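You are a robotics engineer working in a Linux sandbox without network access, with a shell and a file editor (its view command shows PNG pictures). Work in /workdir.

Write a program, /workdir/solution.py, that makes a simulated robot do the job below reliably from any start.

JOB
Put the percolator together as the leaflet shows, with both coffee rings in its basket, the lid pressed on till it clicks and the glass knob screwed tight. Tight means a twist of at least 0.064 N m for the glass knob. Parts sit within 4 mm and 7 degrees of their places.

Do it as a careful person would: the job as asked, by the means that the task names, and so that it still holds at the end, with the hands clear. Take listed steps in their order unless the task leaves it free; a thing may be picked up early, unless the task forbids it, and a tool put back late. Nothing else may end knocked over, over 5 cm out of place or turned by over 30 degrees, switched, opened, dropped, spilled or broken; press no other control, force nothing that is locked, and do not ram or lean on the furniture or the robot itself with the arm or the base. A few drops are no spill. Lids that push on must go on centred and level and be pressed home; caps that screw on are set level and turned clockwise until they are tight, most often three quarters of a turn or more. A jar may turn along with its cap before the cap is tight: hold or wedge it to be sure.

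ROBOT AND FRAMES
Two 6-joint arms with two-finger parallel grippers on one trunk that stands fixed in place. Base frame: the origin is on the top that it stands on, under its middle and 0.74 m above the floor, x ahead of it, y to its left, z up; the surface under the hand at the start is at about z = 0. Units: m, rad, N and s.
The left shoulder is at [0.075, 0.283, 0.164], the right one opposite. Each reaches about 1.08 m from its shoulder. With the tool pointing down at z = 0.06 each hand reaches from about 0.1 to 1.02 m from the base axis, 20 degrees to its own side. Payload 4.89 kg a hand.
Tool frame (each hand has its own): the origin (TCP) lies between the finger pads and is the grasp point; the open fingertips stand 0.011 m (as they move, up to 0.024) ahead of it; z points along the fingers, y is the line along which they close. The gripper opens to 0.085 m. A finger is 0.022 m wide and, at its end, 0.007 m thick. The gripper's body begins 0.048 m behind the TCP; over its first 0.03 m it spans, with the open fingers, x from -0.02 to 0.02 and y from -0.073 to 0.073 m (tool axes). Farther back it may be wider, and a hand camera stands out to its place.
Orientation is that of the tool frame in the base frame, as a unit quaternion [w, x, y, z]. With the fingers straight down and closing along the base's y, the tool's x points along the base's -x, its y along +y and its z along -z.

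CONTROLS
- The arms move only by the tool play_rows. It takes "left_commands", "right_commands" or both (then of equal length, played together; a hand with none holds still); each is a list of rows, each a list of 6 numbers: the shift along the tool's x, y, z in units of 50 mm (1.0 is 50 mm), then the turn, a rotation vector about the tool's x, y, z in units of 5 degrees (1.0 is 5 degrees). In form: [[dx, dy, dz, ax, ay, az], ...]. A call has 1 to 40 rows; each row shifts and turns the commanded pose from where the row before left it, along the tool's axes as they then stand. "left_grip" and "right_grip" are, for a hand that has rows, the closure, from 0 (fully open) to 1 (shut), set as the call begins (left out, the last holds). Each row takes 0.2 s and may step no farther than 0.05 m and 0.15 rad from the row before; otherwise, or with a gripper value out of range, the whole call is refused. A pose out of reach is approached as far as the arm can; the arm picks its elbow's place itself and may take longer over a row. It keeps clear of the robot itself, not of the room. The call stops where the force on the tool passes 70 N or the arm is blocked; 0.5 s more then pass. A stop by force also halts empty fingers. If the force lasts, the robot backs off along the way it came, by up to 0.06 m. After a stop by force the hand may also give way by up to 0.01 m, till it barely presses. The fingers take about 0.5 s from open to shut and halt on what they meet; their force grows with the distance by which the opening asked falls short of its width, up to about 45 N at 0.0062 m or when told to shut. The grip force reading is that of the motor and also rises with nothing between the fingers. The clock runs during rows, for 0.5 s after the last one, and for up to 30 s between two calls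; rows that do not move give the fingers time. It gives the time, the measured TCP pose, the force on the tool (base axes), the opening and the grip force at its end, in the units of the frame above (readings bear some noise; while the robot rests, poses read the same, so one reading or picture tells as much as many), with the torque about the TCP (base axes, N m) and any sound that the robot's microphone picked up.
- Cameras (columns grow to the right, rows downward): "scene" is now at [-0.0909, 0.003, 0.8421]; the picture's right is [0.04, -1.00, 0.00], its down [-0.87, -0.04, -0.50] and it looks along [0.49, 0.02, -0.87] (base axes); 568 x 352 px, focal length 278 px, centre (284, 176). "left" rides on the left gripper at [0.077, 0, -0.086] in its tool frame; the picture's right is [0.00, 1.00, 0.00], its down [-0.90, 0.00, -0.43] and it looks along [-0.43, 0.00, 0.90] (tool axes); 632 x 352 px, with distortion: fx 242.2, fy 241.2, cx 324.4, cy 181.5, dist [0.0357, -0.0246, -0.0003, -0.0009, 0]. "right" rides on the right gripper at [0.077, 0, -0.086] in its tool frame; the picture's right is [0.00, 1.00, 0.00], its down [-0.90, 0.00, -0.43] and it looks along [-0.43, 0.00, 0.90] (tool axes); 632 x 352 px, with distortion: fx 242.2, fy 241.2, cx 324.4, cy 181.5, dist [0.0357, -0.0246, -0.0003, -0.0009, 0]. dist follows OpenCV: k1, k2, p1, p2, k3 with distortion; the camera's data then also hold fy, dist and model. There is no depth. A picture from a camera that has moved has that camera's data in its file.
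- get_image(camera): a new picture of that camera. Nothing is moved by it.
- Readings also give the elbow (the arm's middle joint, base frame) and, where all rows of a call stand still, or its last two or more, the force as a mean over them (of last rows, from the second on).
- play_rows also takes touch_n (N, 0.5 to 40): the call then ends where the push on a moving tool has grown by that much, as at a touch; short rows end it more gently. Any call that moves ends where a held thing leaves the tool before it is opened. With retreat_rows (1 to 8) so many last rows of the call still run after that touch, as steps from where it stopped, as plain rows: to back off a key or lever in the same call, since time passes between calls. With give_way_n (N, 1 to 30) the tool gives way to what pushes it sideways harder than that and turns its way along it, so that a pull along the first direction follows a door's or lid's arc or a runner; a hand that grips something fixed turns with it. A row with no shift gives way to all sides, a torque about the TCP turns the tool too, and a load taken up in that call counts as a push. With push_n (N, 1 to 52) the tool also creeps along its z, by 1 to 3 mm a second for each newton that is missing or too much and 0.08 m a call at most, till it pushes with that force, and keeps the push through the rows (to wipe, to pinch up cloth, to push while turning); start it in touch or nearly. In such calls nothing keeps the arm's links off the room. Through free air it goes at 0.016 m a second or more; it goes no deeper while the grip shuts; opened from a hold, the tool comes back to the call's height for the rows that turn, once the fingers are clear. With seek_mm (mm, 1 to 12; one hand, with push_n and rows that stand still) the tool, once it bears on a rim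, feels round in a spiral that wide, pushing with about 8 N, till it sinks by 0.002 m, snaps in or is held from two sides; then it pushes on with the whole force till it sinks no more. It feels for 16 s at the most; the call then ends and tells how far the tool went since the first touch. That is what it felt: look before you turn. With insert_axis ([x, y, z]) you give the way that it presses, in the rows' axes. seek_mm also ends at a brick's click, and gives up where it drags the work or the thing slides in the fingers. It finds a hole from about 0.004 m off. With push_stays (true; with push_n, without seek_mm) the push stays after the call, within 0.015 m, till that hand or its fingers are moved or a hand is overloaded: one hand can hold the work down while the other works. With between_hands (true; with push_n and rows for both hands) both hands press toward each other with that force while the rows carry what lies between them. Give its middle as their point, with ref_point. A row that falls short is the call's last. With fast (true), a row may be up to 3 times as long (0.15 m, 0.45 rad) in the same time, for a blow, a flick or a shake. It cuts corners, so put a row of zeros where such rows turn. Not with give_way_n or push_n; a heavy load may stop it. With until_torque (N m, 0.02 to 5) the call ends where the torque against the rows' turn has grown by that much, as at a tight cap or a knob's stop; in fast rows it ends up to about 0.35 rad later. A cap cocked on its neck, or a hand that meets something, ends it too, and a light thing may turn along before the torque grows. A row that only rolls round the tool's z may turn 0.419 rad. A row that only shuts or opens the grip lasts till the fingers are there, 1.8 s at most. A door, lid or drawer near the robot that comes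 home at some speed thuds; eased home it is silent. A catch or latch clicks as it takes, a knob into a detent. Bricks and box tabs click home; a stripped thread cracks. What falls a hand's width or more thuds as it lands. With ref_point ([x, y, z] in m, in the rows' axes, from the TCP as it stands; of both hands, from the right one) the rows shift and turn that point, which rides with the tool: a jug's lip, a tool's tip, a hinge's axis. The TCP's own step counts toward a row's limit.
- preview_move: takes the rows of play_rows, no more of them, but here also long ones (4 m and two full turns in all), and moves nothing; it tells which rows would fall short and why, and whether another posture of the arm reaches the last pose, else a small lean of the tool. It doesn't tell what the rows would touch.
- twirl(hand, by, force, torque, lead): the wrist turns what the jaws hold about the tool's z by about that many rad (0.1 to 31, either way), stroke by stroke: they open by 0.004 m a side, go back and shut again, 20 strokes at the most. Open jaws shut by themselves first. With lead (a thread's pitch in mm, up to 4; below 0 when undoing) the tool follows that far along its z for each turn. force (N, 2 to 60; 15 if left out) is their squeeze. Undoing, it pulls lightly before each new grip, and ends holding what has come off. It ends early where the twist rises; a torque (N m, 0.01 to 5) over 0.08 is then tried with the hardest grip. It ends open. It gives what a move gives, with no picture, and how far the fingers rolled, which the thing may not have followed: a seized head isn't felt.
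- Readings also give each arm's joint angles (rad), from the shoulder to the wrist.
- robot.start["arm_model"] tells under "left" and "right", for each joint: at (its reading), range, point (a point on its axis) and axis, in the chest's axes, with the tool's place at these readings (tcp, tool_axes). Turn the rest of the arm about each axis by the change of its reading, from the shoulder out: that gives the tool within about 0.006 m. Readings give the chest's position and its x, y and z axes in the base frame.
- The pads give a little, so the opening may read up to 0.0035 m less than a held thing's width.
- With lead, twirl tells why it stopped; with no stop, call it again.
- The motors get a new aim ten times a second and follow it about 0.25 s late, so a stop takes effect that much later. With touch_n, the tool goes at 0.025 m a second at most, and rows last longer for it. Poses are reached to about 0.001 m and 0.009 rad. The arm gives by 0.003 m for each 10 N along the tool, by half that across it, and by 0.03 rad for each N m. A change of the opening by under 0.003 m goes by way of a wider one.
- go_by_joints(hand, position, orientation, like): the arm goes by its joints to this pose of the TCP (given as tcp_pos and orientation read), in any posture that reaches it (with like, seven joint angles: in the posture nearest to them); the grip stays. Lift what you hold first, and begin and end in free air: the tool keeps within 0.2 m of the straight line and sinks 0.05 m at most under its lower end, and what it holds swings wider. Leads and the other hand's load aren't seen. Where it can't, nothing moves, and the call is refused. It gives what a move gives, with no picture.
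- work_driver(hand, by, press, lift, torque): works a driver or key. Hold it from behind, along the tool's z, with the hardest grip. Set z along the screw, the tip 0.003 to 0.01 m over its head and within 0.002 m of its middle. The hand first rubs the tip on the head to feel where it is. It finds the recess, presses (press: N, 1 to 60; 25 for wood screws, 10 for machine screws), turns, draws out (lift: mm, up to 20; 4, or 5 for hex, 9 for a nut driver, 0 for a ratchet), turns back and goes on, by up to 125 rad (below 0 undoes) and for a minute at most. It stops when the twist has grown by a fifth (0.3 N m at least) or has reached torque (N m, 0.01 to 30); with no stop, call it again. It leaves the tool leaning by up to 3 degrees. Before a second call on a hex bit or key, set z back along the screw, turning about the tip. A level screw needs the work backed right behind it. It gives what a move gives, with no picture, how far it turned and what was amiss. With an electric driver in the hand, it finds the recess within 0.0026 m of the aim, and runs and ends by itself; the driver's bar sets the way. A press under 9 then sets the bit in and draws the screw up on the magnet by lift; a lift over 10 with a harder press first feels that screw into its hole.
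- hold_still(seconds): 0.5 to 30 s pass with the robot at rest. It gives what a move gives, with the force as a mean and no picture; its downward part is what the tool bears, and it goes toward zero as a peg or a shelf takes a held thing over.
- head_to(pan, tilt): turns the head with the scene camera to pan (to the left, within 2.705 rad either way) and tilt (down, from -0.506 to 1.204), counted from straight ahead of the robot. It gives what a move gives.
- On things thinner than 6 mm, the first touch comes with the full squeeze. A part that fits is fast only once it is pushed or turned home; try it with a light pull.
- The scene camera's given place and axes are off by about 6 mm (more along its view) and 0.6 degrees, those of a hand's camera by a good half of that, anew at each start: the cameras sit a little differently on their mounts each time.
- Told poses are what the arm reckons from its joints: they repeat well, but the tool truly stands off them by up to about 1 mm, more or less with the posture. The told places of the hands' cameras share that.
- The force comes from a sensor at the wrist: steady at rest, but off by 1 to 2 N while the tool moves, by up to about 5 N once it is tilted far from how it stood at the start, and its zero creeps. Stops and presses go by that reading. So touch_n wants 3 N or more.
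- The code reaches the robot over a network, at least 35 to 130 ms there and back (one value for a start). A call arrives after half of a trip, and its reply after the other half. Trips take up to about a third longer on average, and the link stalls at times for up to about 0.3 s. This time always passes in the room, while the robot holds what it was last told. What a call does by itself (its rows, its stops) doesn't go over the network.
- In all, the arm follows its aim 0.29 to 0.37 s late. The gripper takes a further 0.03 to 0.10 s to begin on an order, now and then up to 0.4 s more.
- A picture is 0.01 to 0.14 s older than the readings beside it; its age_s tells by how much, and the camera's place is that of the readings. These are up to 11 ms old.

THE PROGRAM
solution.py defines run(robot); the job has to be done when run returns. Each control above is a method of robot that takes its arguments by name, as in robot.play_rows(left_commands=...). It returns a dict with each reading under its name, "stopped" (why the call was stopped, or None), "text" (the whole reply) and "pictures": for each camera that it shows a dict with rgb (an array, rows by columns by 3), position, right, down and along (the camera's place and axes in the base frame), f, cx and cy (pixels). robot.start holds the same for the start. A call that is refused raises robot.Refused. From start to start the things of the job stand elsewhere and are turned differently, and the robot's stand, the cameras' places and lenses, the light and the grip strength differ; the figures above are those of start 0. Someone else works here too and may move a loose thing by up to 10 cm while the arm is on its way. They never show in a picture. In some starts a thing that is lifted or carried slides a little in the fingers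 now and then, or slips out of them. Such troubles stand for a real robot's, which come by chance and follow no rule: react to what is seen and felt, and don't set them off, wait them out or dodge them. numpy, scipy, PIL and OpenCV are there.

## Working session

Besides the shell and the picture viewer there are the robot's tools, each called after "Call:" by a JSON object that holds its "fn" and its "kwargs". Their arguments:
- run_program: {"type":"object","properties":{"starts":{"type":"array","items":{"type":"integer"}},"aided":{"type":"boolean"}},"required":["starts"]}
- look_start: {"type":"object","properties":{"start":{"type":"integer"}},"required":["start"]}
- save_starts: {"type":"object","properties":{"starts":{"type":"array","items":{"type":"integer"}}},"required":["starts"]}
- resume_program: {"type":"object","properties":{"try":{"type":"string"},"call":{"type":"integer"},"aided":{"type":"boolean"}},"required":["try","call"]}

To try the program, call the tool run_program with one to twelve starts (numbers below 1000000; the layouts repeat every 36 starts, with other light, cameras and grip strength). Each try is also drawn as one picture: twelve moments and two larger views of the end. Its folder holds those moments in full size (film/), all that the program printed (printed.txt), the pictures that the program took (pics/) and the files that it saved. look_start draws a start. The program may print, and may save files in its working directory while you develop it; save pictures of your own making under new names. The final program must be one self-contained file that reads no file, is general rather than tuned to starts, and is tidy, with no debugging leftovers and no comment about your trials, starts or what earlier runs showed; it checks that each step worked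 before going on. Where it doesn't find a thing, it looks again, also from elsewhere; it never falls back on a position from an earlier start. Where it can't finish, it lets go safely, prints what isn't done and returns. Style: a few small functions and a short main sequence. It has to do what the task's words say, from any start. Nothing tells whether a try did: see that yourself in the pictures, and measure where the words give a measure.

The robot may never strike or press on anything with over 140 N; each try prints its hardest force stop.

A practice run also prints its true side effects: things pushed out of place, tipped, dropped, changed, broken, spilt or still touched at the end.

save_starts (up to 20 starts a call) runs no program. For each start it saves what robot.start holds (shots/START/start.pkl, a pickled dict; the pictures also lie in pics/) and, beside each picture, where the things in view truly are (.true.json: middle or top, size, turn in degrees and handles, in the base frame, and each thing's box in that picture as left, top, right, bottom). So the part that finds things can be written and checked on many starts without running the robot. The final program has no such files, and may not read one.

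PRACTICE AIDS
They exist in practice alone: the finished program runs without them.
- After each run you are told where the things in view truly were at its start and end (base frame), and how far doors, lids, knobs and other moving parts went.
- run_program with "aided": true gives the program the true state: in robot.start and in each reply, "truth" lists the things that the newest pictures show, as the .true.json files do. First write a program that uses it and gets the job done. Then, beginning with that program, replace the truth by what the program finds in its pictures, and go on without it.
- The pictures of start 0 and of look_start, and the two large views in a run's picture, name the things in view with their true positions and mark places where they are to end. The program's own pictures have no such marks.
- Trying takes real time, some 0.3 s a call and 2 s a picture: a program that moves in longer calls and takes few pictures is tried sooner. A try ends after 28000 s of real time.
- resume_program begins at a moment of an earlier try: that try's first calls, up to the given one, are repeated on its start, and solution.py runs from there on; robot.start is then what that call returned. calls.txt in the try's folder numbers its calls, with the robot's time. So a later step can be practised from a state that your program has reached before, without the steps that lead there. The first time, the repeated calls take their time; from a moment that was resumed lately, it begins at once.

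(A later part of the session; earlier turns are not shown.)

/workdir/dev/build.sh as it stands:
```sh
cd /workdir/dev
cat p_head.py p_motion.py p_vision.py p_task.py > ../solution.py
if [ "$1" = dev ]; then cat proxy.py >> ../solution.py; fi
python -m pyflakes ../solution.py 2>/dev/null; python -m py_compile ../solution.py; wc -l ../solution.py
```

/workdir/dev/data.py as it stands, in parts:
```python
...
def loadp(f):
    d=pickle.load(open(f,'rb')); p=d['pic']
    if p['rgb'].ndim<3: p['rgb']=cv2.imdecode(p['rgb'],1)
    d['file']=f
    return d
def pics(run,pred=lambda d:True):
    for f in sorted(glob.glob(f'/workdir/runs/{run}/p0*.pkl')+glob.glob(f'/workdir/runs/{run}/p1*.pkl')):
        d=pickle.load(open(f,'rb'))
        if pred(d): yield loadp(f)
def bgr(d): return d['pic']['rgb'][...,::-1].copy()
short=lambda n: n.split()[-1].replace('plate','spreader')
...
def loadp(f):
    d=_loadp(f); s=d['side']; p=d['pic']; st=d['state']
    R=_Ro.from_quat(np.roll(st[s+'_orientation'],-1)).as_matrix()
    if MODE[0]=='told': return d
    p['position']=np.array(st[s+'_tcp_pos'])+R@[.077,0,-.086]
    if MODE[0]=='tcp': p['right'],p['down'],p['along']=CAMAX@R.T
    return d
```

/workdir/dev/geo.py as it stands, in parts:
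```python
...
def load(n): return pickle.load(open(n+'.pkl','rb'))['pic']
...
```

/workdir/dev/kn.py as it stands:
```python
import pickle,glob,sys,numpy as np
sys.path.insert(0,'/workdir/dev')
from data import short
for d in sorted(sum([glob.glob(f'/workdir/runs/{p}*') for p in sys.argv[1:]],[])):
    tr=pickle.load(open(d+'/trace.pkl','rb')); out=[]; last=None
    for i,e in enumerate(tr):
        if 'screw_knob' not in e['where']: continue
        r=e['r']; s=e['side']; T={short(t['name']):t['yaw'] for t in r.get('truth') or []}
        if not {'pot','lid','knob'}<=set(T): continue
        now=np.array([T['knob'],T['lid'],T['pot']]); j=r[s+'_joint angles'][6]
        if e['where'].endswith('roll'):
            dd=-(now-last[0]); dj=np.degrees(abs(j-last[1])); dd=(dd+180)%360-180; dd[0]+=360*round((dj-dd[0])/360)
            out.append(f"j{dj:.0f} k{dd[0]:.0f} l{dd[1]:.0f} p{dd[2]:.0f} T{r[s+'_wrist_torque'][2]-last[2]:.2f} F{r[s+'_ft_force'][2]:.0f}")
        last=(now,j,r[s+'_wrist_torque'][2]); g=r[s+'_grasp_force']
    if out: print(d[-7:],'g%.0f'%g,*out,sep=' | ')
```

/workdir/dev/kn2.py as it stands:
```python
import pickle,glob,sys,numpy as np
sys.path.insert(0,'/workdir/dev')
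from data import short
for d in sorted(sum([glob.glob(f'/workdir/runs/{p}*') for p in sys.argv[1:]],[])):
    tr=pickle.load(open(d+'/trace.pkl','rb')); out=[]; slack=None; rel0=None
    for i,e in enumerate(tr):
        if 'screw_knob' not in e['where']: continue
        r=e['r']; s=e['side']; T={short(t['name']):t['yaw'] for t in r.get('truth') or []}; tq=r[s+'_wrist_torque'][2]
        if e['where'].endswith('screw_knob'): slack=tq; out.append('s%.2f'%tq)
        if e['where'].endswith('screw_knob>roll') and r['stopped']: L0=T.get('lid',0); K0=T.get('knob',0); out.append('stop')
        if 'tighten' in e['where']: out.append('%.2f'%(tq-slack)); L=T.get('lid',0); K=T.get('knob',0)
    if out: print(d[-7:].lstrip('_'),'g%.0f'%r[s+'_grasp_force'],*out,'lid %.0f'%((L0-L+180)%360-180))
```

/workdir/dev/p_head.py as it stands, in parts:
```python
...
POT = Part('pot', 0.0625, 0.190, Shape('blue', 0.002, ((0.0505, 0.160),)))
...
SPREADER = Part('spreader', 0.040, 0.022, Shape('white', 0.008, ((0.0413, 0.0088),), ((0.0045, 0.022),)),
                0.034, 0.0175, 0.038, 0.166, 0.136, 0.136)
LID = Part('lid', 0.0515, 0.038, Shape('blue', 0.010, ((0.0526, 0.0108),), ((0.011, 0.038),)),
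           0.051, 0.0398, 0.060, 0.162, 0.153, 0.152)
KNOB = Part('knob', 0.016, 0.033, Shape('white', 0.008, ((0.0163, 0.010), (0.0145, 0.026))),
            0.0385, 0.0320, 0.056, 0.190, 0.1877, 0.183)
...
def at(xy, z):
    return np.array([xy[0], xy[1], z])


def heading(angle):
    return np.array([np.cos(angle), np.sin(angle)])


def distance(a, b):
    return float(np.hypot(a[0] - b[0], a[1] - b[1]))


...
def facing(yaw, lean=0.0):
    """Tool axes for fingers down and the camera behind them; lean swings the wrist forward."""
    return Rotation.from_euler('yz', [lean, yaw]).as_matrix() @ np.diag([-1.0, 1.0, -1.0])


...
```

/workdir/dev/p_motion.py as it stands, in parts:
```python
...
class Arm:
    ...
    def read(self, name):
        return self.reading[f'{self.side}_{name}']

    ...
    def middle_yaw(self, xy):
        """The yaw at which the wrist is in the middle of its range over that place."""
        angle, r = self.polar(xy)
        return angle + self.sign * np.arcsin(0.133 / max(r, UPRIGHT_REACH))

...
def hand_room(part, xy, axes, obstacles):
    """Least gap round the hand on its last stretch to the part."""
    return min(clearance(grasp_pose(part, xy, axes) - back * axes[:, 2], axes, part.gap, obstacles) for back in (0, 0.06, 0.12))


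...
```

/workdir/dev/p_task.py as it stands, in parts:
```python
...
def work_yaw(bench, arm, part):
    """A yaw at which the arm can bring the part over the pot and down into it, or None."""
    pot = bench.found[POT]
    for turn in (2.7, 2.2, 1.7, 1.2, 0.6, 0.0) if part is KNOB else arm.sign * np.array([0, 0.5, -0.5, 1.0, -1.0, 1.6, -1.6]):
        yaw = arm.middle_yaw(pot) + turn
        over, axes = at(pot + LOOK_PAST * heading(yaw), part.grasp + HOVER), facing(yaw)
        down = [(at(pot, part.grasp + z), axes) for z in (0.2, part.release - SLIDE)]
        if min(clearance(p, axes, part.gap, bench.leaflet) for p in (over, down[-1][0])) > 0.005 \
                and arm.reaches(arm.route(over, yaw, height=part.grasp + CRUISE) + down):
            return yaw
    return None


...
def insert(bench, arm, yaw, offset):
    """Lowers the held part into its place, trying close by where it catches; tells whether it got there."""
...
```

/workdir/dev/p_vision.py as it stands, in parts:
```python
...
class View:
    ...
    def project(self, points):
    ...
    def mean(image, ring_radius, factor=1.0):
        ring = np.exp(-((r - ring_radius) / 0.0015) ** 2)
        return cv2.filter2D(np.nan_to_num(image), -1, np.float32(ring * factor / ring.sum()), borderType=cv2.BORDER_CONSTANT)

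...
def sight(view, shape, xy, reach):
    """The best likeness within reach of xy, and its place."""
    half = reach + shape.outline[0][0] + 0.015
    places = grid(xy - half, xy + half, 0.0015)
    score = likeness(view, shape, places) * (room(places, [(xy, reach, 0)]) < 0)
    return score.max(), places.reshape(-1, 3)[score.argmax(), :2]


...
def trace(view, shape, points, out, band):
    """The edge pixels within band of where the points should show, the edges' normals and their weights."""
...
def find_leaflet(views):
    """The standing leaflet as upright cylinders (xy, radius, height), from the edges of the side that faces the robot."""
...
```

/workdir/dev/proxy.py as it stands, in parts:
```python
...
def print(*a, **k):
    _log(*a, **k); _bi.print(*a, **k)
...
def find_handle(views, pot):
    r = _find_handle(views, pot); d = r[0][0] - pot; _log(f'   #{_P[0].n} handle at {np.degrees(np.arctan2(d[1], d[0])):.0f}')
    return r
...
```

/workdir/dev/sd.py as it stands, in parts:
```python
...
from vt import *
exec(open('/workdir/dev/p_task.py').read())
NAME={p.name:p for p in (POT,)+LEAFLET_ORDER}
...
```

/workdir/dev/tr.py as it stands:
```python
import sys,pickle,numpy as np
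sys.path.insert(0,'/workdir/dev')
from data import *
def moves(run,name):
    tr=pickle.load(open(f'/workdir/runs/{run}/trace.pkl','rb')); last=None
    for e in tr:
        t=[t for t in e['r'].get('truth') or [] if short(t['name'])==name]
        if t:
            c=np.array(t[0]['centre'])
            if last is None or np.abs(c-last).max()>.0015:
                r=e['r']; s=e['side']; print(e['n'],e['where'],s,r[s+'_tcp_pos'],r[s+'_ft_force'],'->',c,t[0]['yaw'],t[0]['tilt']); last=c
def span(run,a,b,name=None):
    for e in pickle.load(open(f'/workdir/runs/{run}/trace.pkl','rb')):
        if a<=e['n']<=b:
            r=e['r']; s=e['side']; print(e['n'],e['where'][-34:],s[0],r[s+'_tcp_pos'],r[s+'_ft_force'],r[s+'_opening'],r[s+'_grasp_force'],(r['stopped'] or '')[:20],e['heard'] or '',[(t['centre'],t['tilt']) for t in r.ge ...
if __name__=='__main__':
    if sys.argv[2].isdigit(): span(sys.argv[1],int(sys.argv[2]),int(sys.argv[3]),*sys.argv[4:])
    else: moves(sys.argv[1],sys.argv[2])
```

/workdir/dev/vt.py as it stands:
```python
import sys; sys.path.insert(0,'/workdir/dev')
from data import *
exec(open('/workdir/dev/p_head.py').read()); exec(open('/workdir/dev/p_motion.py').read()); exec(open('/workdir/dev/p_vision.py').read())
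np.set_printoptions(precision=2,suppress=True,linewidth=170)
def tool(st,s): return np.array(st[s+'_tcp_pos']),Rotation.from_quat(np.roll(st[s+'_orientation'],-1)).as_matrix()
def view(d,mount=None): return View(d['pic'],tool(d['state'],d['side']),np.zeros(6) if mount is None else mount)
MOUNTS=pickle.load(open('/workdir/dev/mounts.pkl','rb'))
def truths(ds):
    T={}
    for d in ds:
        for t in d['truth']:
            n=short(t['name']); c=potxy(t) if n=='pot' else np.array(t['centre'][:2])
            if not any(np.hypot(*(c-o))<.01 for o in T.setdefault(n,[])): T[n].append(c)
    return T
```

Call:
{"fn": "run_program", "kwargs": {"starts": [80,81,82,83,84,85,86,87,88,89,90,91], "aided": true}}

```text
start 80: the program ran to its end; ended at 843 s after 490 calls; force stops 1, the hardest at 70 N; side effects: none; picture: runs/031_start80/film.png
truly, at the start (base frame, m): percolator pot middle [0.294, -0.042, 0.08], turned 132.0 degrees; pump stem middle [0.296, 0.151, 0.084], turned 92.0 degrees; basket spring middle [0.356, 0.223, 0.01], turned 155.0 degrees; coffee basket middle [0.219, 0.389, 0.027], turned -135.0 degrees; coffee filter ring middle [0.43, 0.16, 0.011], turned -34.0 degrees; coffee filter ring middle [0.129, 0.156, 0.011], turned 159.0 degrees; spreader plate middle [0.262, -0.239, 0.011], turned -118.0 degrees; percolator lid middle [0.417, -0.39, 0.019], turned -41.0 degrees; glass knob middle [0.372, -0.216, 0.016], turned -120.0 degrees; percolator leaflet middle [0.652, -0.046, 0.133], turned -88.0 degrees
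truly, at the end (base frame, m): percolator pot middle [0.296, -0.04, 0.08], turned 130.0 degrees; percolator lid middle [0.306, -0.051, 0.171], turned 13.0 degrees; glass knob middle [0.306, -0.051, 0.199], turned -97.0 degrees
The percolator is put together.

start 81: the program ran to its end; ended at 697 s after 436 calls; force stops 0; side effects: none; picture: runs/031_start81/film.png
truly, at the start (base frame, m): percolator pot middle [0.214, 0.092, 0.08], turned 28.0 degrees; pump stem middle [0.013, 0.147, 0.084], turned 17.0 degrees; basket spring middle [0.268, 0.436, 0.01], turned -151.0 degrees; coffee basket middle [0.405, 0.351, 0.027], turned -47.0 degrees; coffee filter ring middle [0.246, 0.341, 0.011], turned -109.0 degrees; coffee filter ring middle [0.245, 0.525, 0.011], turned -32.0 degrees; spreader plate middle [0.154, -0.112, 0.011], turned 99.0 degrees; percolator lid middle [0.261, -0.3, 0.019], turned -48.0 degrees; glass knob middle [0.355, -0.079, 0.016], turned -178.0 degrees; percolator leaflet middle [0.605, 0.127, 0.133], turned -92.0 degrees; iron bar middle [0.25, 0.815, 0.012], turned -2.0 degrees; holder leaflet middle [0.549, 0.97, 0.133], turned -90.0 degrees; napkin holder middle [0.235, 0.995, 0.026], turned -90.0 degrees
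truly, at the end (base frame, m): percolator pot middle [0.215, 0.092, 0.08], turned 26.0 degrees; pump stem middle [0.202, 0.086, 0.088], turned 40.0 degrees; coffee basket middle [0.202, 0.085, 0.115], turned -105.0 degrees; coffee filter ring middle [0.202, 0.086, 0.103], turned 170.0 degrees; coffee filter ring middle [0.202, 0.086, 0.125], turned 168.0 degrees; spreader plate middle [0.202, 0.085, 0.147], turned 105.0 degrees; percolator lid middle [0.202, 0.086, 0.171], turned 15.0 degrees; glass knob middle [0.202, 0.086, 0.199], turned 176.0 degrees; percolator leaflet middle [0.605, 0.127, 0.133], turned -92.0 degrees
The percolator is put together.

start 82: the program ran to its end; ended at 631 s after 388 calls; force stops 0; side effects: none; picture: runs/031_start82/film.png
truly, at the start (base frame, m): percolator pot middle [0.301, -0.044, 0.08], turned 6.0 degrees; pump stem middle [0.354, 0.102, 0.084], turned 56.0 degrees; coffee basket middle [0.476, 0.237, 0.027], turned 30.0 degrees; coffee filter ring middle [0.277, 0.24, 0.011], turned -50.0 degrees; coffee filter ring middle [0.115, 0.048, 0.011], turned -117.0 degrees; spreader plate middle [0.232, -0.273, 0.011], turned 40.0 degrees; percolator lid middle [0.394, -0.357, 0.019], turned -153.0 degrees; glass knob middle [0.337, -0.18, 0.016], turned 109.0 degrees; percolator leaflet middle [0.619, -0.06, 0.133], turned -94.0 degrees
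truly, at the end (base frame, m): percolator pot middle [0.303, -0.044, 0.08], turned 2.0 degrees; pump stem middle [0.288, -0.045, 0.088], turned 32.0 degrees; coffee basket middle [0.288, -0.045, 0.115], turned -9.0 degrees; coffee filter ring middle [0.287, -0.044, 0.103], turned -88.0 degrees; coffee filter ring middle [0.288, -0.045, 0.125], turned -116.0 degrees; spreader plate middle [0.288, -0.045, 0.147], turned 75.0 degrees; percolator lid middle [0.288, -0.045, 0.171], turned -105.0 degrees; glass knob middle [0.288, -0.045, 0.199], turned 57.0 degrees; percolator leaflet middle [0.619, -0.06, 0.133], turned -94.0 degrees
The percolator is put together.

start 83: the program ran to its end; ended at 630 s after 381 calls; force stops 0; side effects: none; picture: runs/031_start83/film.png
truly, at the start (base frame, m): percolator pot middle [0.376, -0.069, 0.08], turned -166.0 degrees; pump stem middle [0.183, 0.114, 0.084], turned 7.0 degrees; basket spring middle [0.482, 0.109, 0.01], turned 13.0 degrees; coffee basket middle [0.386, 0.153, 0.027], turned -32.0 degrees; coffee filter ring middle [0.071, 0.166, 0.011], turned 121.0 degrees; coffee filter ring middle [0.328, 0.347, 0.011], turned 114.0 degrees; spreader plate middle [0.127, -0.056, 0.011], turned 132.0 degrees; percolator lid middle [0.122, -0.226, 0.019], turned -111.0 degrees; glass knob middle [0.388, -0.265, 0.016], turned -70.0 degrees; percolator leaflet middle [0.637, -0.106, 0.133], turned -92.0 degrees
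truly, at the end (base frame, m): percolator pot middle [0.376, -0.069, 0.08], turned -167.0 degrees; pump stem middle [0.391, -0.065, 0.088], turned 6.0 degrees; coffee basket middle [0.391, -0.065, 0.115], turned -53.0 degrees; coffee filter ring middle [0.391, -0.066, 0.125], turned 139.0 degrees; coffee filter ring middle [0.391, -0.066, 0.103], turned 61.0 degrees; spreader plate middle [0.392, -0.065, 0.147], turned 109.0 degrees; percolator lid middle [0.391, -0.064, 0.171], turned -91.0 degrees; glass knob middle [0.391, -0.064, 0.2], turned -70.0 degrees; percolator leaflet middle [0.637, -0.106, 0.133], turned -92.0 degrees
The percolator is put together.

start 84: the program ran to its end; ended at 1006 s after 536 calls; force stops 0; side effects: none; picture: runs/031_start84/film.png
truly, at the start (base frame, m): percolator pot middle [0.318, -0.056, 0.08], turned 136.0 degrees; pump stem middle [0.323, 0.147, 0.084], turned 82.0 degrees; coffee basket middle [0.474, 0.312, 0.027], turned -110.0 degrees; coffee filter ring middle [0.248, 0.272, 0.011], turned 76.0 degrees; coffee filter ring middle [0.14, 0.283, 0.011], turned -150.0 degrees; spreader plate middle [0.213, -0.268, 0.011], turned 11.0 degrees; percolator lid middle [0.46, -0.422, 0.019], turned -59.0 degrees; glass knob middle [0.13, -0.157, 0.016], turned -148.0 degrees; percolator leaflet middle [0.597, -0.034, 0.133], turned -105.0 degrees
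truly, at the end (base frame, m): percolator pot middle [0.317, -0.056, 0.08], turned 136.0 degrees; pump stem middle [0.329, -0.067, 0.088], turned 59.0 degrees; spreader plate middle [0.328, -0.067, 0.147], turned 38.0 degrees; percolator lid middle [0.449, -0.079, 0.019], turned 142.0 degrees; glass knob middle [0.13, -0.157, 0.016], turned -148.0 degrees; percolator leaflet middle [0.6, -0.034, 0.133], turned -104.0 degrees
Stopped: cannot find the lid. Not in place: lid, knob

start 85: the program ran to its end; ended at 650 s after 403 calls; force stops 0; side effects: none; picture: runs/031_start85/film.png
truly, at the start (base frame, m): percolator pot middle [0.174, -0.058, 0.08], turned -86.0 degrees; pump stem middle [0.151, 0.178, 0.084], turned 77.0 degrees; basket spring middle [0.501, 0.266, 0.01], turned -177.0 degrees; coffee basket middle [0.251, 0.387, 0.027], turned 127.0 degrees; coffee filter ring middle [0.416, 0.068, 0.011], turned -64.0 degrees; coffee filter ring middle [0.358, 0.277, 0.011], turned -151.0 degrees; spreader plate middle [0.231, -0.423, 0.011], turned 111.0 degrees; percolator lid middle [0.357, -0.158, 0.019], turned -92.0 degrees; glass knob middle [0.434, -0.331, 0.016], turned -167.0 degrees; percolator leaflet middle [0.651, -0.032, 0.133], turned -94.0 degrees
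truly, at the end (base frame, m): percolator pot middle [0.174, -0.056, 0.08], turned -86.0 degrees; pump stem middle [0.173, -0.041, 0.088], turned 54.0 degrees; coffee basket middle [0.173, -0.041, 0.115], turned 28.0 degrees; coffee filter ring middle [0.173, -0.041, 0.103], turned -99.0 degrees; coffee filter ring middle [0.173, -0.042, 0.125], turned 156.0 degrees; spreader plate middle [0.173, -0.042, 0.147], turned -128.0 degrees; percolator lid middle [0.173, -0.042, 0.171], turned -55.0 degrees; glass knob middle [0.173, -0.042, 0.199], turned -133.0 degrees
The percolator is put together.

start 86: the program ran to its end; ended at 668 s after 408 calls; force stops 0; side effects: none; picture: runs/031_start86/film.png
truly, at the start (base frame, m): percolator pot middle [0.217, 0.042, 0.08], turned 59.0 degrees; pump stem middle [0.191, 0.254, 0.084], turned 91.0 degrees; coffee basket middle [0.338, 0.263, 0.027], turned 26.0 degrees; coffee filter ring middle [0.408, 0.018, 0.011], turned 95.0 degrees; coffee filter ring middle [0.243, 0.443, 0.011], turned -149.0 degrees; spreader plate middle [0.398, -0.323, 0.011], turned 63.0 degrees; percolator lid middle [0.322, -0.168, 0.019], turned -108.0 degrees; glass knob middle [0.176, -0.166, 0.016], turned 62.0 degrees; percolator leaflet middle [0.624, 0.068, 0.133], turned -99.0 degrees
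truly, at the end (base frame, m): percolator pot middle [0.218, 0.041, 0.08], turned 56.0 degrees; pump stem middle [0.209, 0.03, 0.088], turned 55.0 degrees; coffee basket middle [0.209, 0.029, 0.115], turned -22.0 degrees; coffee filter ring middle [0.21, 0.028, 0.103], turned 77.0 degrees; coffee filter ring middle [0.209, 0.028, 0.125], turned 90.0 degrees; spreader plate middle [0.21, 0.029, 0.147], turned 122.0 degrees; percolator lid middle [0.209, 0.029, 0.171], turned -79.0 degrees; glass knob middle [0.209, 0.029, 0.199], turned 52.0 degrees; percolator leaflet middle [0.624, 0.068, 0.133], turned -99.0 degrees
The percolator is put together.

start 87: the program ran to its end; ended at 703 s after 420 calls; force stops 0; side effects: none; picture: runs/031_start87/film.png
truly, at the start (base frame, m): percolator pot middle [0.257, -0.02, 0.08], turned 161.0 degrees; pump stem middle [0.062, 0.161, 0.084], turned -51.0 degrees; coffee basket middle [0.271, 0.289, 0.027], turned -70.0 degrees; coffee filter ring middle [0.363, 0.117, 0.011], turned 1.0 degrees; coffee filter ring middle [0.366, 0.412, 0.011], turned 75.0 degrees; spreader plate middle [0.138, -0.281, 0.011], turned 51.0 degrees; percolator lid middle [0.36, -0.243, 0.019], turned 101.0 degrees; glass knob middle [0.416, -0.363, 0.016], turned -170.0 degrees; percolator leaflet middle [0.568, 0.103, 0.133], turned -92.0 degrees
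truly, at the end (base frame, m): percolator pot middle [0.258, -0.021, 0.08], turned 163.0 degrees; spreader plate middle [0.273, -0.025, 0.147], turned 56.0 degrees; percolator lid middle [0.272, -0.025, 0.171], turned -162.0 degrees; glass knob middle [0.272, -0.025, 0.199], turned -137.0 degrees; percolator leaflet middle [0.568, 0.103, 0.133], turned -92.0 degrees
The percolator is put together.

start 88: the program ran to its end; ended at 667 s after 412 calls; force stops 0; side effects: none; picture: runs/031_start88/film.png
truly, at the start (base frame, m): percolator pot middle [0.183, -0.061, 0.08], turned -83.0 degrees; pump stem middle [0.105, 0.124, 0.084], turned 107.0 degrees; basket spring middle [0.328, 0.387, 0.01], turned 173.0 degrees; coffee basket middle [0.081, 0.234, 0.027], turned -179.0 degrees; coffee filter ring middle [0.295, 0.105, 0.011], turned -17.0 degrees; coffee filter ring middle [0.314, 0.309, 0.011], turned -175.0 degrees; spreader plate middle [0.186, -0.246, 0.011], turned -44.0 degrees; percolator lid middle [0.333, -0.353, 0.019], turned -173.0 degrees; glass knob middle [0.378, -0.104, 0.016], turned 148.0 degrees; percolator leaflet middle [0.596, 0.048, 0.133], turned -86.0 degrees
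truly, at the end (base frame, m): percolator pot middle [0.183, -0.06, 0.08], turned -87.0 degrees; pump stem middle [0.182, -0.046, 0.088], turned 100.0 degrees; coffee basket middle [0.183, -0.046, 0.115], turned 161.0 degrees; coffee filter ring middle [0.182, -0.045, 0.103], turned -48.0 degrees; coffee filter ring middle [0.182, -0.045, 0.125], turned 116.0 degrees; spreader plate middle [0.182, -0.045, 0.147], turned -21.0 degrees; percolator lid middle [0.182, -0.045, 0.171], turned -118.0 degrees; glass knob middle [0.182, -0.045, 0.199], turned 136.0 degrees; percolator leaflet middle [0.596, 0.048, 0.133], turned -86.0 degrees
The percolator is put together.

start 89: the program ran to its end; ended at 734 s after 439 calls; force stops 0; side effects: none; picture: runs/031_start89/film.png
truly, at the start (base frame, m): percolator pot middle [0.354, 0.043, 0.08], turned -92.0 degrees; pump stem middle [0.155, 0.023, 0.084], turned -95.0 degrees; coffee basket middle [0.301, 0.232, 0.027], turned -131.0 degrees; coffee filter ring middle [0.5, 0.462, 0.011], turned -160.0 degrees; coffee filter ring middle [0.186, 0.36, 0.011], turned -80.0 degrees; spreader plate middle [0.209, -0.107, 0.011], turned 162.0 degrees; percolator lid middle [0.348, -0.153, 0.019], turned 99.0 degrees; glass knob middle [0.429, -0.325, 0.016], turned -8.0 degrees; percolator leaflet middle [0.538, 0.169, 0.133], turned -89.0 degrees
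truly, at the end (base frame, m): percolator pot middle [0.353, 0.044, 0.08], turned -97.0 degrees; pump stem middle [0.354, 0.058, 0.088], turned -78.0 degrees; coffee basket middle [0.355, 0.058, 0.115], turned -158.0 degrees; coffee filter ring middle [0.355, 0.058, 0.125], turned 142.0 degrees; coffee filter ring middle [0.354, 0.058, 0.103], turned -151.0 degrees; spreader plate middle [0.355, 0.058, 0.147], turned 160.0 degrees; percolator lid middle [0.354, 0.058, 0.171], turned 100.0 degrees; glass knob middle [0.354, 0.058, 0.199], turned 6.0 degrees; percolator leaflet middle [0.538, 0.169, 0.133], turned -89.0 degrees
The percolator is put together.

start 90: the program ran to its end; ended at 788 s after 460 calls; force stops 0; side effects: none; picture: runs/031_start90/film.png
truly, at the start (base frame, m): percolator pot middle [0.161, -0.034, 0.08], turned 86.0 degrees; pump stem middle [0.075, 0.132, 0.084], turned -101.0 degrees; coffee basket middle [0.316, 0.353, 0.027], turned 131.0 degrees; coffee filter ring middle [0.364, -0.051, 0.011], turned -127.0 degrees; coffee filter ring middle [0.096, 0.263, 0.011], turned 94.0 degrees; spreader plate middle [0.188, -0.248, 0.011], turned -178.0 degrees; percolator lid middle [0.315, -0.283, 0.019], turned 79.0 degrees; glass knob middle [0.235, -0.43, 0.016], turned -116.0 degrees; percolator leaflet middle [0.531, 0.103, 0.133], turned -93.0 degrees
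truly, at the end (base frame, m): percolator pot middle [0.162, -0.034, 0.08], turned 86.0 degrees; pump stem middle [0.16, -0.049, 0.088], turned -107.0 degrees; coffee basket middle [0.161, -0.049, 0.115], turned 54.0 degrees; coffee filter ring middle [0.161, -0.048, 0.103], turned -89.0 degrees; coffee filter ring middle [0.161, -0.049, 0.125], turned 83.0 degrees; spreader plate middle [0.161, -0.049, 0.147], turned -152.0 degrees; percolator lid middle [0.161, -0.048, 0.171], turned 123.0 degrees; glass knob middle [0.161, -0.048, 0.199], turned -25.0 degrees; percolator leaflet middle [0.531, 0.103, 0.133], turned -93.0 degrees
The percolator is put together.

start 91: the program ran to its end; ended at 747 s after 469 calls; force stops 0; side effects: none; picture: runs/031_start91/film.png
truly, at the start (base frame, m): percolator pot middle [0.162, -0.059, 0.08], turned 83.0 degrees; pump stem middle [0.336, 0.051, 0.084], turned -134.0 degrees; coffee basket middle [0.462, 0.243, 0.027], turned -41.0 degrees; coffee filter ring middle [0.323, -0.081, 0.011], turned -53.0 degrees; coffee filter ring middle [0.302, 0.291, 0.011], turned 166.0 degrees; spreader plate middle [0.276, -0.301, 0.011], turned 3.0 degrees; percolator lid middle [0.211, -0.454, 0.019], turned -69.0 degrees; glass knob middle [0.159, -0.229, 0.016], turned 168.0 degrees; percolator leaflet middle [0.617, -0.12, 0.133], turned -81.0 degrees
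truly, at the end (base frame, m): percolator pot middle [0.165, -0.06, 0.08], turned 77.0 degrees; pump stem middle [0.162, -0.075, 0.088], turned -168.0 degrees; coffee basket middle [0.162, -0.075, 0.115], turned -110.0 degrees; coffee filter ring middle [0.162, -0.073, 0.103], turned -57.0 degrees; coffee filter ring middle [0.162, -0.074, 0.125], turned 98.0 degrees; spreader plate middle [0.162, -0.074, 0.147], turned 81.0 degrees; percolator lid middle [0.161, -0.074, 0.171], turned 39.0 degrees; glass knob middle [0.161, -0.074, 0.199], turned 156.0 degrees; percolator leaflet middle [0.617, -0.12, 0.133], turned -81.0 degrees
The percolator is put together.
```

```bash
cd /workdir; cp solution.py dev/ver/v031dev.py; python dev/rep.py 031 2>&1 | cut -c1-300 | grep '^031' | grep -v 'setdowns | .$'; echo; grep -B3 -A5 'force on the tool passed\|70 N\|blocked' runs/031_start80/log.txt | cut -c1-200 | head -30; echo; sed -n '/plan_grasp right lid/,$p' runs/031_start84/log.txt | cut -c1-200 | head -30; python dev/kn.py 031_start83; python dev/kn2.py 031_start83
```

```text
031_start80 | locates | 5 | setdowns | 1 | #135 see approach spring h 0.074 s 0.02 q 0.18 NONE err [-19.4, 41.0] z 0.0 tilt 0 | #135 take spring -> None | #205 take basket -> None | #357 t=600.1 [spreader]>take>grasp>grip [0.2602, -0.2385, 0.0336] w=0.0213  the force on the tool passed its limit at 
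031_start84 | locates | 8 | setdowns | 5 | #325 t=526.6 [spreader]>set_down>travel [0.3156, -0.2751, 0.0642] w=0.0  the held thing left the tool; the commanded p | #424 t=700.3 [lid]>hover>travel [0.4071, -0.0779, 0.3364] w=0.0  the held thing left the tool; the commanded p | #424 hover right -> Non
031_start87 | locates | 3 | setdowns | 1 | #319 t=502.8 [lid]>take>grasp>move [0.3602, -0.2429, 0.0808] w=0.0  the held thing left the tool; the commanded p | #320 take lid -> None
031_start89 | locates | 3 | setdowns | 2 | #272 see approach ring h 0.071 s 0.00 q 0.05 NONE err [46.6, -175.2] z 0.0 tilt 0 | #272 take second ring -> None

   #347 see approach spreader h 0.213 s 0.79 q 0.82 shift 0.7 err [0.9, -0.0] z 0.0 tilt 0
   #349 see approach spreader h 0.124 s 0.70 q 0.75 shift 0.4 err [1.3, 0.2] z 0.0 tilt 0
   #351 see approach spreader h 0.074 s 0.49 q 0.64 shift 0.4 err [1.0, -0.0] z 0.0 tilt 0
   #357 t=600.1 fit_part[spreader]>take>grasp>grip [0.2602, -0.2385, 0.0336] w=0.0213  the force on the tool passed its limit at 70 
#358 take spreader -> None
#379 locate -> {lid:[0.4169, -0.3904], pot:[0.3046, -0.0535], knob:[0.3724, -0.2164], spreader:[0.2611, -0.2382]}
   #379 handle at 132
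#381 plan_grasp right spreader -> (1.222, 0)
   #385 see approach spreader h 0.214 s 0.89 q 0.87 shift 0.2 err [0.3, 0.7] z 0.0 tilt 0

#407 plan_grasp right lid -> (-0.3434, 0)
   #411 see approach lid h 0.231 s 0.83 q 0.78 shift 0.6 err [-0.1, -0.4] z 0.0 tilt 0
   #413 see approach lid h 0.141 s 0.85 q 0.76 shift 0.3 err [0.2, -0.4] z 0.0 tilt 0
   #415 see approach lid h 0.093 s 0.85 q 0.73 shift 0.2 err [0.1, -0.4] z 0.0 tilt 0
#422 take lid -> (right, 0.0003195)
   #424 t=700.3 fit_part[lid]>hover>travel [0.4071, -0.0779, 0.3364] w=0.0  the held thing left the tool; the commanded p
#424 hover right -> None
#426 set_down right -> None at [0.4087, -0.0798, 0.3867] top 0.387
#447 locate -> {pot:[0.3282, -0.0667], knob:[0.1317, -0.156]}
   #447 handle at 135
#469 locate -> {pot:[0.3283, -0.0666], knob:[0.1317, -0.1562], lid:[0.4506, -0.0754]}
   #469 handle at 135
#470 plan_grasp right lid -> None
#470 plan_grasp left lid -> None
#470 take lid -> None
#491 locate -> {pot:[0.3282, -0.0667], knob:[0.1322, -0.1562]}
   #491 handle at 135
#513 locate -> {pot:[0.3283, -0.0667], knob:[0.1319, -0.1561]}
   #513 handle at 135
#535 locate -> {pot:[0.3283, -0.0668], knob:[0.1312, -0.1564]}
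   #535 handle at 135
Stopped: cannot find the lid. Not in place: lid, knob
start83 | g41 | j304 k304 l0 p0 T0.01 F10 | j231 k230 l0 p0 T-0.15 F1 | j2 k2 l1 p0 T0.24 F15 | j3 k3 l0 p0 T0.02 F15 | j3 k3 l1 p1 T0.08 F15
start83 g41 s0.03 s0.05 stop 0.09 0.11 0.19 lid 2
```

```bash
cd /workdir; cat > dev/t84.py <<'E'
import sys; sys.path.insert(0,'/workdir/dev')
from vt import *
ds=[d for d in pics('031_start84',lambda d:'[lid]' in d['where'] and 'survey' in d['where'])]
t=[t for d in ds for t in d['truth'] if short(t['name'])=='lid'][0]; print(t, len(ds))
vs=[view(d,d['mount']) for d in ds]; xy=np.array(t['centre'][:2])
S=np.array([sight(v,LID.shape,xy,.005)[0] for v in vs]); print(S.reshape(-1,10))
lf=find_leaflet(vs[:20]); pot=np.array([.3283,-.0666]); obs=lf+find_handle(vs[:10],pot)+[(pot,.0625,.19)]
print(np.mean([o[0] for o in lf],0))
for lean in (0,-.4,.4,-.6,.6):
    r=[(hand_room(LID,xy,facing(y,lean),obs),y) for y in np.arange(-3.1,3.1,.1)]; print(lean,np.round(max(r),3))
ims=[]
for i in (0,1,3,4,9,11):
    c=vs[i].project(at(xy,.01)); im=cv2.copyMakeBorder(bgr(ds[i]),200,200,200,200,0); x,y=np.clip(c,0,[630,350]).astype(int)+200
    ims.append(cv2.resize(im[y-70:y+70,x-100:x+100],None,fx=2,fy=2))
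cv2.imwrite('/workdir/dev/v.png',np.vstack([np.hstack(ims[:3]),np.hstack(ims[3:])]))
E
python dev/t84.py; python - <<'E'
import pickle,glob,numpy as np,collections
F=collections.defaultdict(list)
for d in sorted(glob.glob('/workdir/runs/02[678]_*')+glob.glob('/workdir/runs/03*')):
    tr=pickle.load(open(d+'/trace.pkl','rb'))
    for a,e in zip(tr,tr[1:]):
        if e['where'].endswith('grasp>grip') and 'feel' in a['where'] and 'approach' not in a['where']:
            s=e['side']; q=e['r'][s+'_orientation']; lean=abs(q[0])+abs(q[3])>.05
            F[e['where'].split('[')[1].split(']')[0].split()[-1],lean].append(round(e['r'][s+'_ft_force'][2]-a['r'][s+'_ft_force'][2]))
for k,v in sorted(F.items()): print(k,len(v),np.median(v),sorted(v)[-6:])
E
grep -B5 -A1 '#205 take' runs/031_start80/log.txt | cut -c1-150; python dev/tr.py 031_start80 201 205 basket | cut -c1-170
```

```text
{'name': 'percolator lid', 'centre': [0.449, -0.079, 0.019], 'size': [0.103, 0.103, 0.038], 'yaw': 142.0, 'tilt': 180, 'foot_top_z': [0.0, 0.038]} 50
[[ 0.    0.11  0.02  0.35  0.    0.    0.    0.02  0.16 -0.  ]
 [ 0.    0.06  0.25  0.21 -0.    0.    0.02  0.04  0.04 -0.  ]
 [ 0.    0.12  0.03  0.35  0.    0.01  0.    0.03  0.14 -0.  ]
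 [ 0.    0.06  0.27  0.24 -0.    0.    0.02  0.04  0.03 -0.  ]
 [ 0.    0.12  0.02  0.04  0.18  0.    0.    0.02  0.    0.  ]]
[ 0.6  -0.03]
0 [-0.01 -0.9 ]
-0.4 [-0.02 -1.5 ]
0.4 [-0.02  1.6 ]
-0.6 [-0.02 -1.4 ]
0.6 [-0.02  1.7 ]
('basket', False) 63 0.0 [1, 1, 1, 1, 1, 1]
('basket', True) 8 0.0 [0, 0, 0, 0, 0, 1]
('knob', False) 65 0.0 [1, 1, 1, 1, 3, 4]
('knob', True) 18 0.0 [0, 0, 0, 0, 1, 5]
('lid', False) 61 0.0 [0, 0, 1, 2, 3, 4]
('lid', True) 7 0.0 [0, 0, 0, 1, 1, 3]
('ring', False) 119 0.0 [2, 2, 3, 3, 3, 4]
('ring', True) 39 0.0 [1, 1, 2, 3, 4, 4]
('spreader', False) 59 0.0 [1, 1, 1, 1, 1, 2]
('spreader', True) 27 5.0 [6, 6, 6, 6, 6, 7]
('spring', False) 59 0.0 [0, 1, 1, 1, 1, 1]
('spring', True) 18 0.0 [0, 0, 0, 0, 0, 0]
('stem', False) 63 0.0 [1, 1, 1, 1, 1, 1]
#188 sits_right left spring -> True
#189 plan_grasp left basket -> (-0.1938, 0.25)
   #193 see approach basket h 0.233 s 0.77 q 0.91 shift 0.5 err [-0.2, -0.4] z 0.0 tilt 0
   #195 see approach basket h 0.146 s 0.73 q 0.77 shift 0.6 err [0.4, -0.2] z 0.0 tilt 0
   #197 see approach basket h 0.098 s 0.57 q 0.29 shift 0.7 err [0.9, -0.5] z 0.0 tilt 0
#205 take basket -> None
#227 locate -> {first ring:[0.1279, 0.155], spreader:[0.261, -0.2399], pot:[0.304, -0.0536], second ring:[0.4292, 0.1595], lid:[0.4171, -0.3905], knob
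201 rt[basket]>take>grasp>line_up>move l [0.2295, 0.3863, 0.0839] [0.2, -0.1, 0.4] 0.0297 0.0   [([0.219, 0.389, 0.027], 0)]
202 _part[basket]>take>grasp>feel>move l [0.224, 0.3876, 0.0596] [0.3, 0.1, 0.7] 0.0297 0.1   [([0.219, 0.389, 0.027], 0)]
203 fit_part[basket]>take>grasp>grip l [0.224, 0.3876, 0.0597] [0.4, -0.2, 0.9] 0.0132 38.7   [([0.219, 0.389, 0.027], 0)]
204 fit_part[basket]>take>grasp>move l [0.2235, 0.3876, 0.0891] [-0.8, 0.2, 0.0] 0.0 31.3   [([0.219, 0.391, 0.027], 0)]
205 fit_part[basket]>take>grasp>grip l [0.2235, 0.3876, 0.0891] [-0.7, 0.1, 0.3] 0.03 0.0   [([0.219, 0.391, 0.027], 0)]
```

View /workdir/dev/v.png

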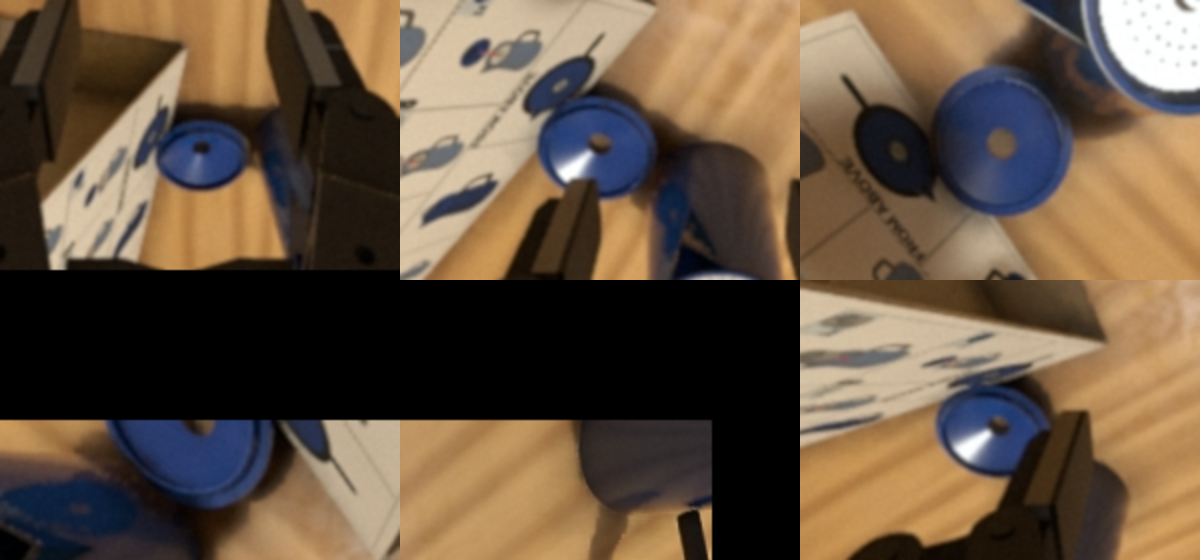

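```bash
cd /workdir; python - <<'E'
import pickle
tr=pickle.load(open('runs/031_start80/trace.pkl','rb'))
for e in tr:
    if 355<=e['n']<=358 or 394<=e['n']<=397:
        r=e['r']; t=[(t['centre'],t['tilt']) for t in r.get('truth') or [] if 'spreader' in t['name']]
        print(e['n'],r['t'],e['where'][-18:],r['right_tcp_pos'],r['right_orientation'],r['right_ft_force'],r['right_wrist_torque'],r['right_opening'],r['right_grasp_force'],t,r['stopped'])
E
grep -h 'passed its limit' runs/0[123]*/log.txt | cut -c1-140; python - <<'E'
import sys; sys.path.insert(0,'/workdir/dev')
from vt import *
d=loadp('/workdir/runs/031_start80/p0351.pkl'); v=view(d,d['mount']); c=v.project(np.array([.262,-.239,.01])).astype(int)
cv2.imwrite('/workdir/dev/v.png',cv2.resize(bgr(d)[max(c[1]-80,0):c[1]+70,c[0]-110:c[0]+110],None,fx=3,fy=3,interpolation=cv2.INTER_CUBIC))
E
```

```text
355 597.2 grasp>line_up>move [0.2603, -0.2385, 0.0589] [0.002, -0.106, 0.994, 0.0] [0.6, -0.5, 0.9] [0.08, 0.09, 0.0] 0.0381 0.0 [([0.262, -0.239, 0.011], 0)] None
356 599.2 ke>grasp>feel>move [0.2603, -0.2385, 0.0332] [0.002, -0.106, 0.994, 0.0] [0.5, 0.3, 1.6] [-0.05, 0.09, 0.01] 0.0381 0.1 [([0.262, -0.239, 0.011], 0)] None
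357 600.1 r]>take>grasp>grip [0.2602, -0.2385, 0.0336] [0.0, -0.106, 0.994, 0.0] [0.3, -0.5, 0.3] [0.07, 0.05, 0.02] 0.0213 0.1 [([0.262, -0.238, 0.011], 0)] stopped in row 1 (right hand): the force on the tool passed its limit at 70 N (the readings are from after the stop); the commanded pose is now the measured one
358 601.1 r]>take>grasp>grip [0.2601, -0.2385, 0.0336] [0.0, -0.106, 0.994, 0.0] [0.4, -0.3, 0.4] [0.04, 0.08, 0.02] 0.0381 0.1 [([0.262, -0.238, 0.011], 0)] None
394 676.9 ke>grasp>feel>move [0.2622, -0.2378, 0.0338] [0.0, -0.576, 0.818, -0.002] [0.9, 0.0, 1.4] [0.01, 0.14, 0.01] 0.0381 0.0 [([0.262, -0.238, 0.011], 0)] None
395 678.0 r]>take>grasp>grip [0.2622, -0.2378, 0.0338] [0.0, -0.576, 0.818, -0.001] [0.9, -0.5, 1.0] [0.07, 0.15, 0.02] 0.0176 38.6 [([0.262, -0.238, 0.011], 0)] None
396 679.5 r]>take>grasp>move [0.262, -0.2381, 0.0637] [0.0, -0.576, 0.818, -0.001] [0.1, 0.7, -0.1] [-0.1, 0.02, -0.01] 0.0176 38.9 [([0.262, -0.238, 0.041], 0)] None
  #169 t=269.9 take[ring]>travel [0.2951, 0.0941, 0.1675] w=0.0812  stopped in row 14 (left hand): the force on the tool passed its limit at
  #171 t=271.9 take[ring]>move [0.2954, 0.091, 0.1691] w=0.0748  stopped in row 3 (left hand): the force on the tool passed its limit at 152
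  #173 t=273.1 take[ring]>line_up>move [0.2953, 0.0901, 0.1641] w=0.0767  stopped in row 3 (left hand): the force on the tool passed its lim
  #174 t=275.3 take[ring]>line_up>move [0.2975, 0.0885, 0.1489] w=0.0784  stopped in row 3 (left hand): the force on the tool passed its lim
  #175 t=277.1 take[ring]>line_up>move [0.2977, 0.0894, 0.1463] w=0.0776  stopped in row 3 (left hand): the force on the tool passed its lim
  #176 t=278.4 take[ring]>line_up>move [0.2977, 0.0889, 0.1444] w=0.0773  stopped in row 3 (left hand): the force on the tool passed its lim
  #184 t=294.1 take[ring]>travel [0.298, 0.1165, 0.1465] w=0.0776  stopped in row 16 (left hand): the force on the tool passed its limit at 
  #192 t=304.8 take[ring]>travel [0.2974, 0.1706, 0.1633] w=0.0812  stopped in row 16 (left hand): the force on the tool passed its limit at
   #357 t=600.1 fit_part[spreader]>take>grasp>grip [0.2602, -0.2385, 0.0336] w=0.0213  the force on the tool passed its limit at 70 
```

View /workdir/dev/v.png

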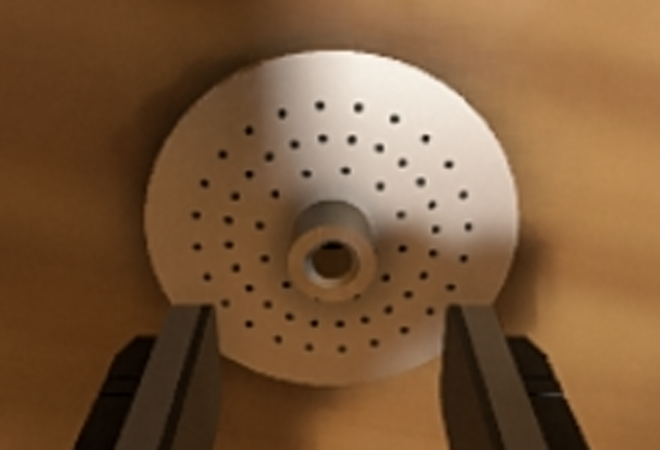

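```bash
cd /workdir; python - <<'E'
def edit(p,*pairs):
    s=open(p).read()
    for a,b in pairs:
        assert a in s,(p,a); s=s.replace(a,b)
    open(p,'w').write(s)
edit('dev/p_head.py',("0.034, 0.0175, 0.038, 0.166","0.035, 0.0175, 0.038, 0.166"))
edit('dev/p_task.py',
('''    """A yaw at which the arm can bring the part over the pot and down into it, or None."""
    pot = bench.found[POT]
    for turn in (2.7, 2.2, 1.7, 1.2, 0.6, 0.0) if part is KNOB else arm.sign * np.array([0, 0.5, -0.5, 1.0, -1.0, 1.6, -1.6]):
        yaw = arm.middle_yaw(pot) + turn
''','''    """A yaw at which the arm can bring the part to the pot and down into it, or None.

    The camera goes ahead where it can; for the knob the wrist is wound back, ready to turn."""
    pot = bench.found[POT]
    yaws = arm.middle_yaw(pot) + np.arange(2.7, -2.6, -0.45)
    for yaw in yaws[:7] if part is KNOB else sorted(yaws, key=lambda yaw: distance(pot + heading(yaw), arm.aim[0])):
'''))
E
sh dev/build.sh dev
```

```text
945 ../solution.py
```

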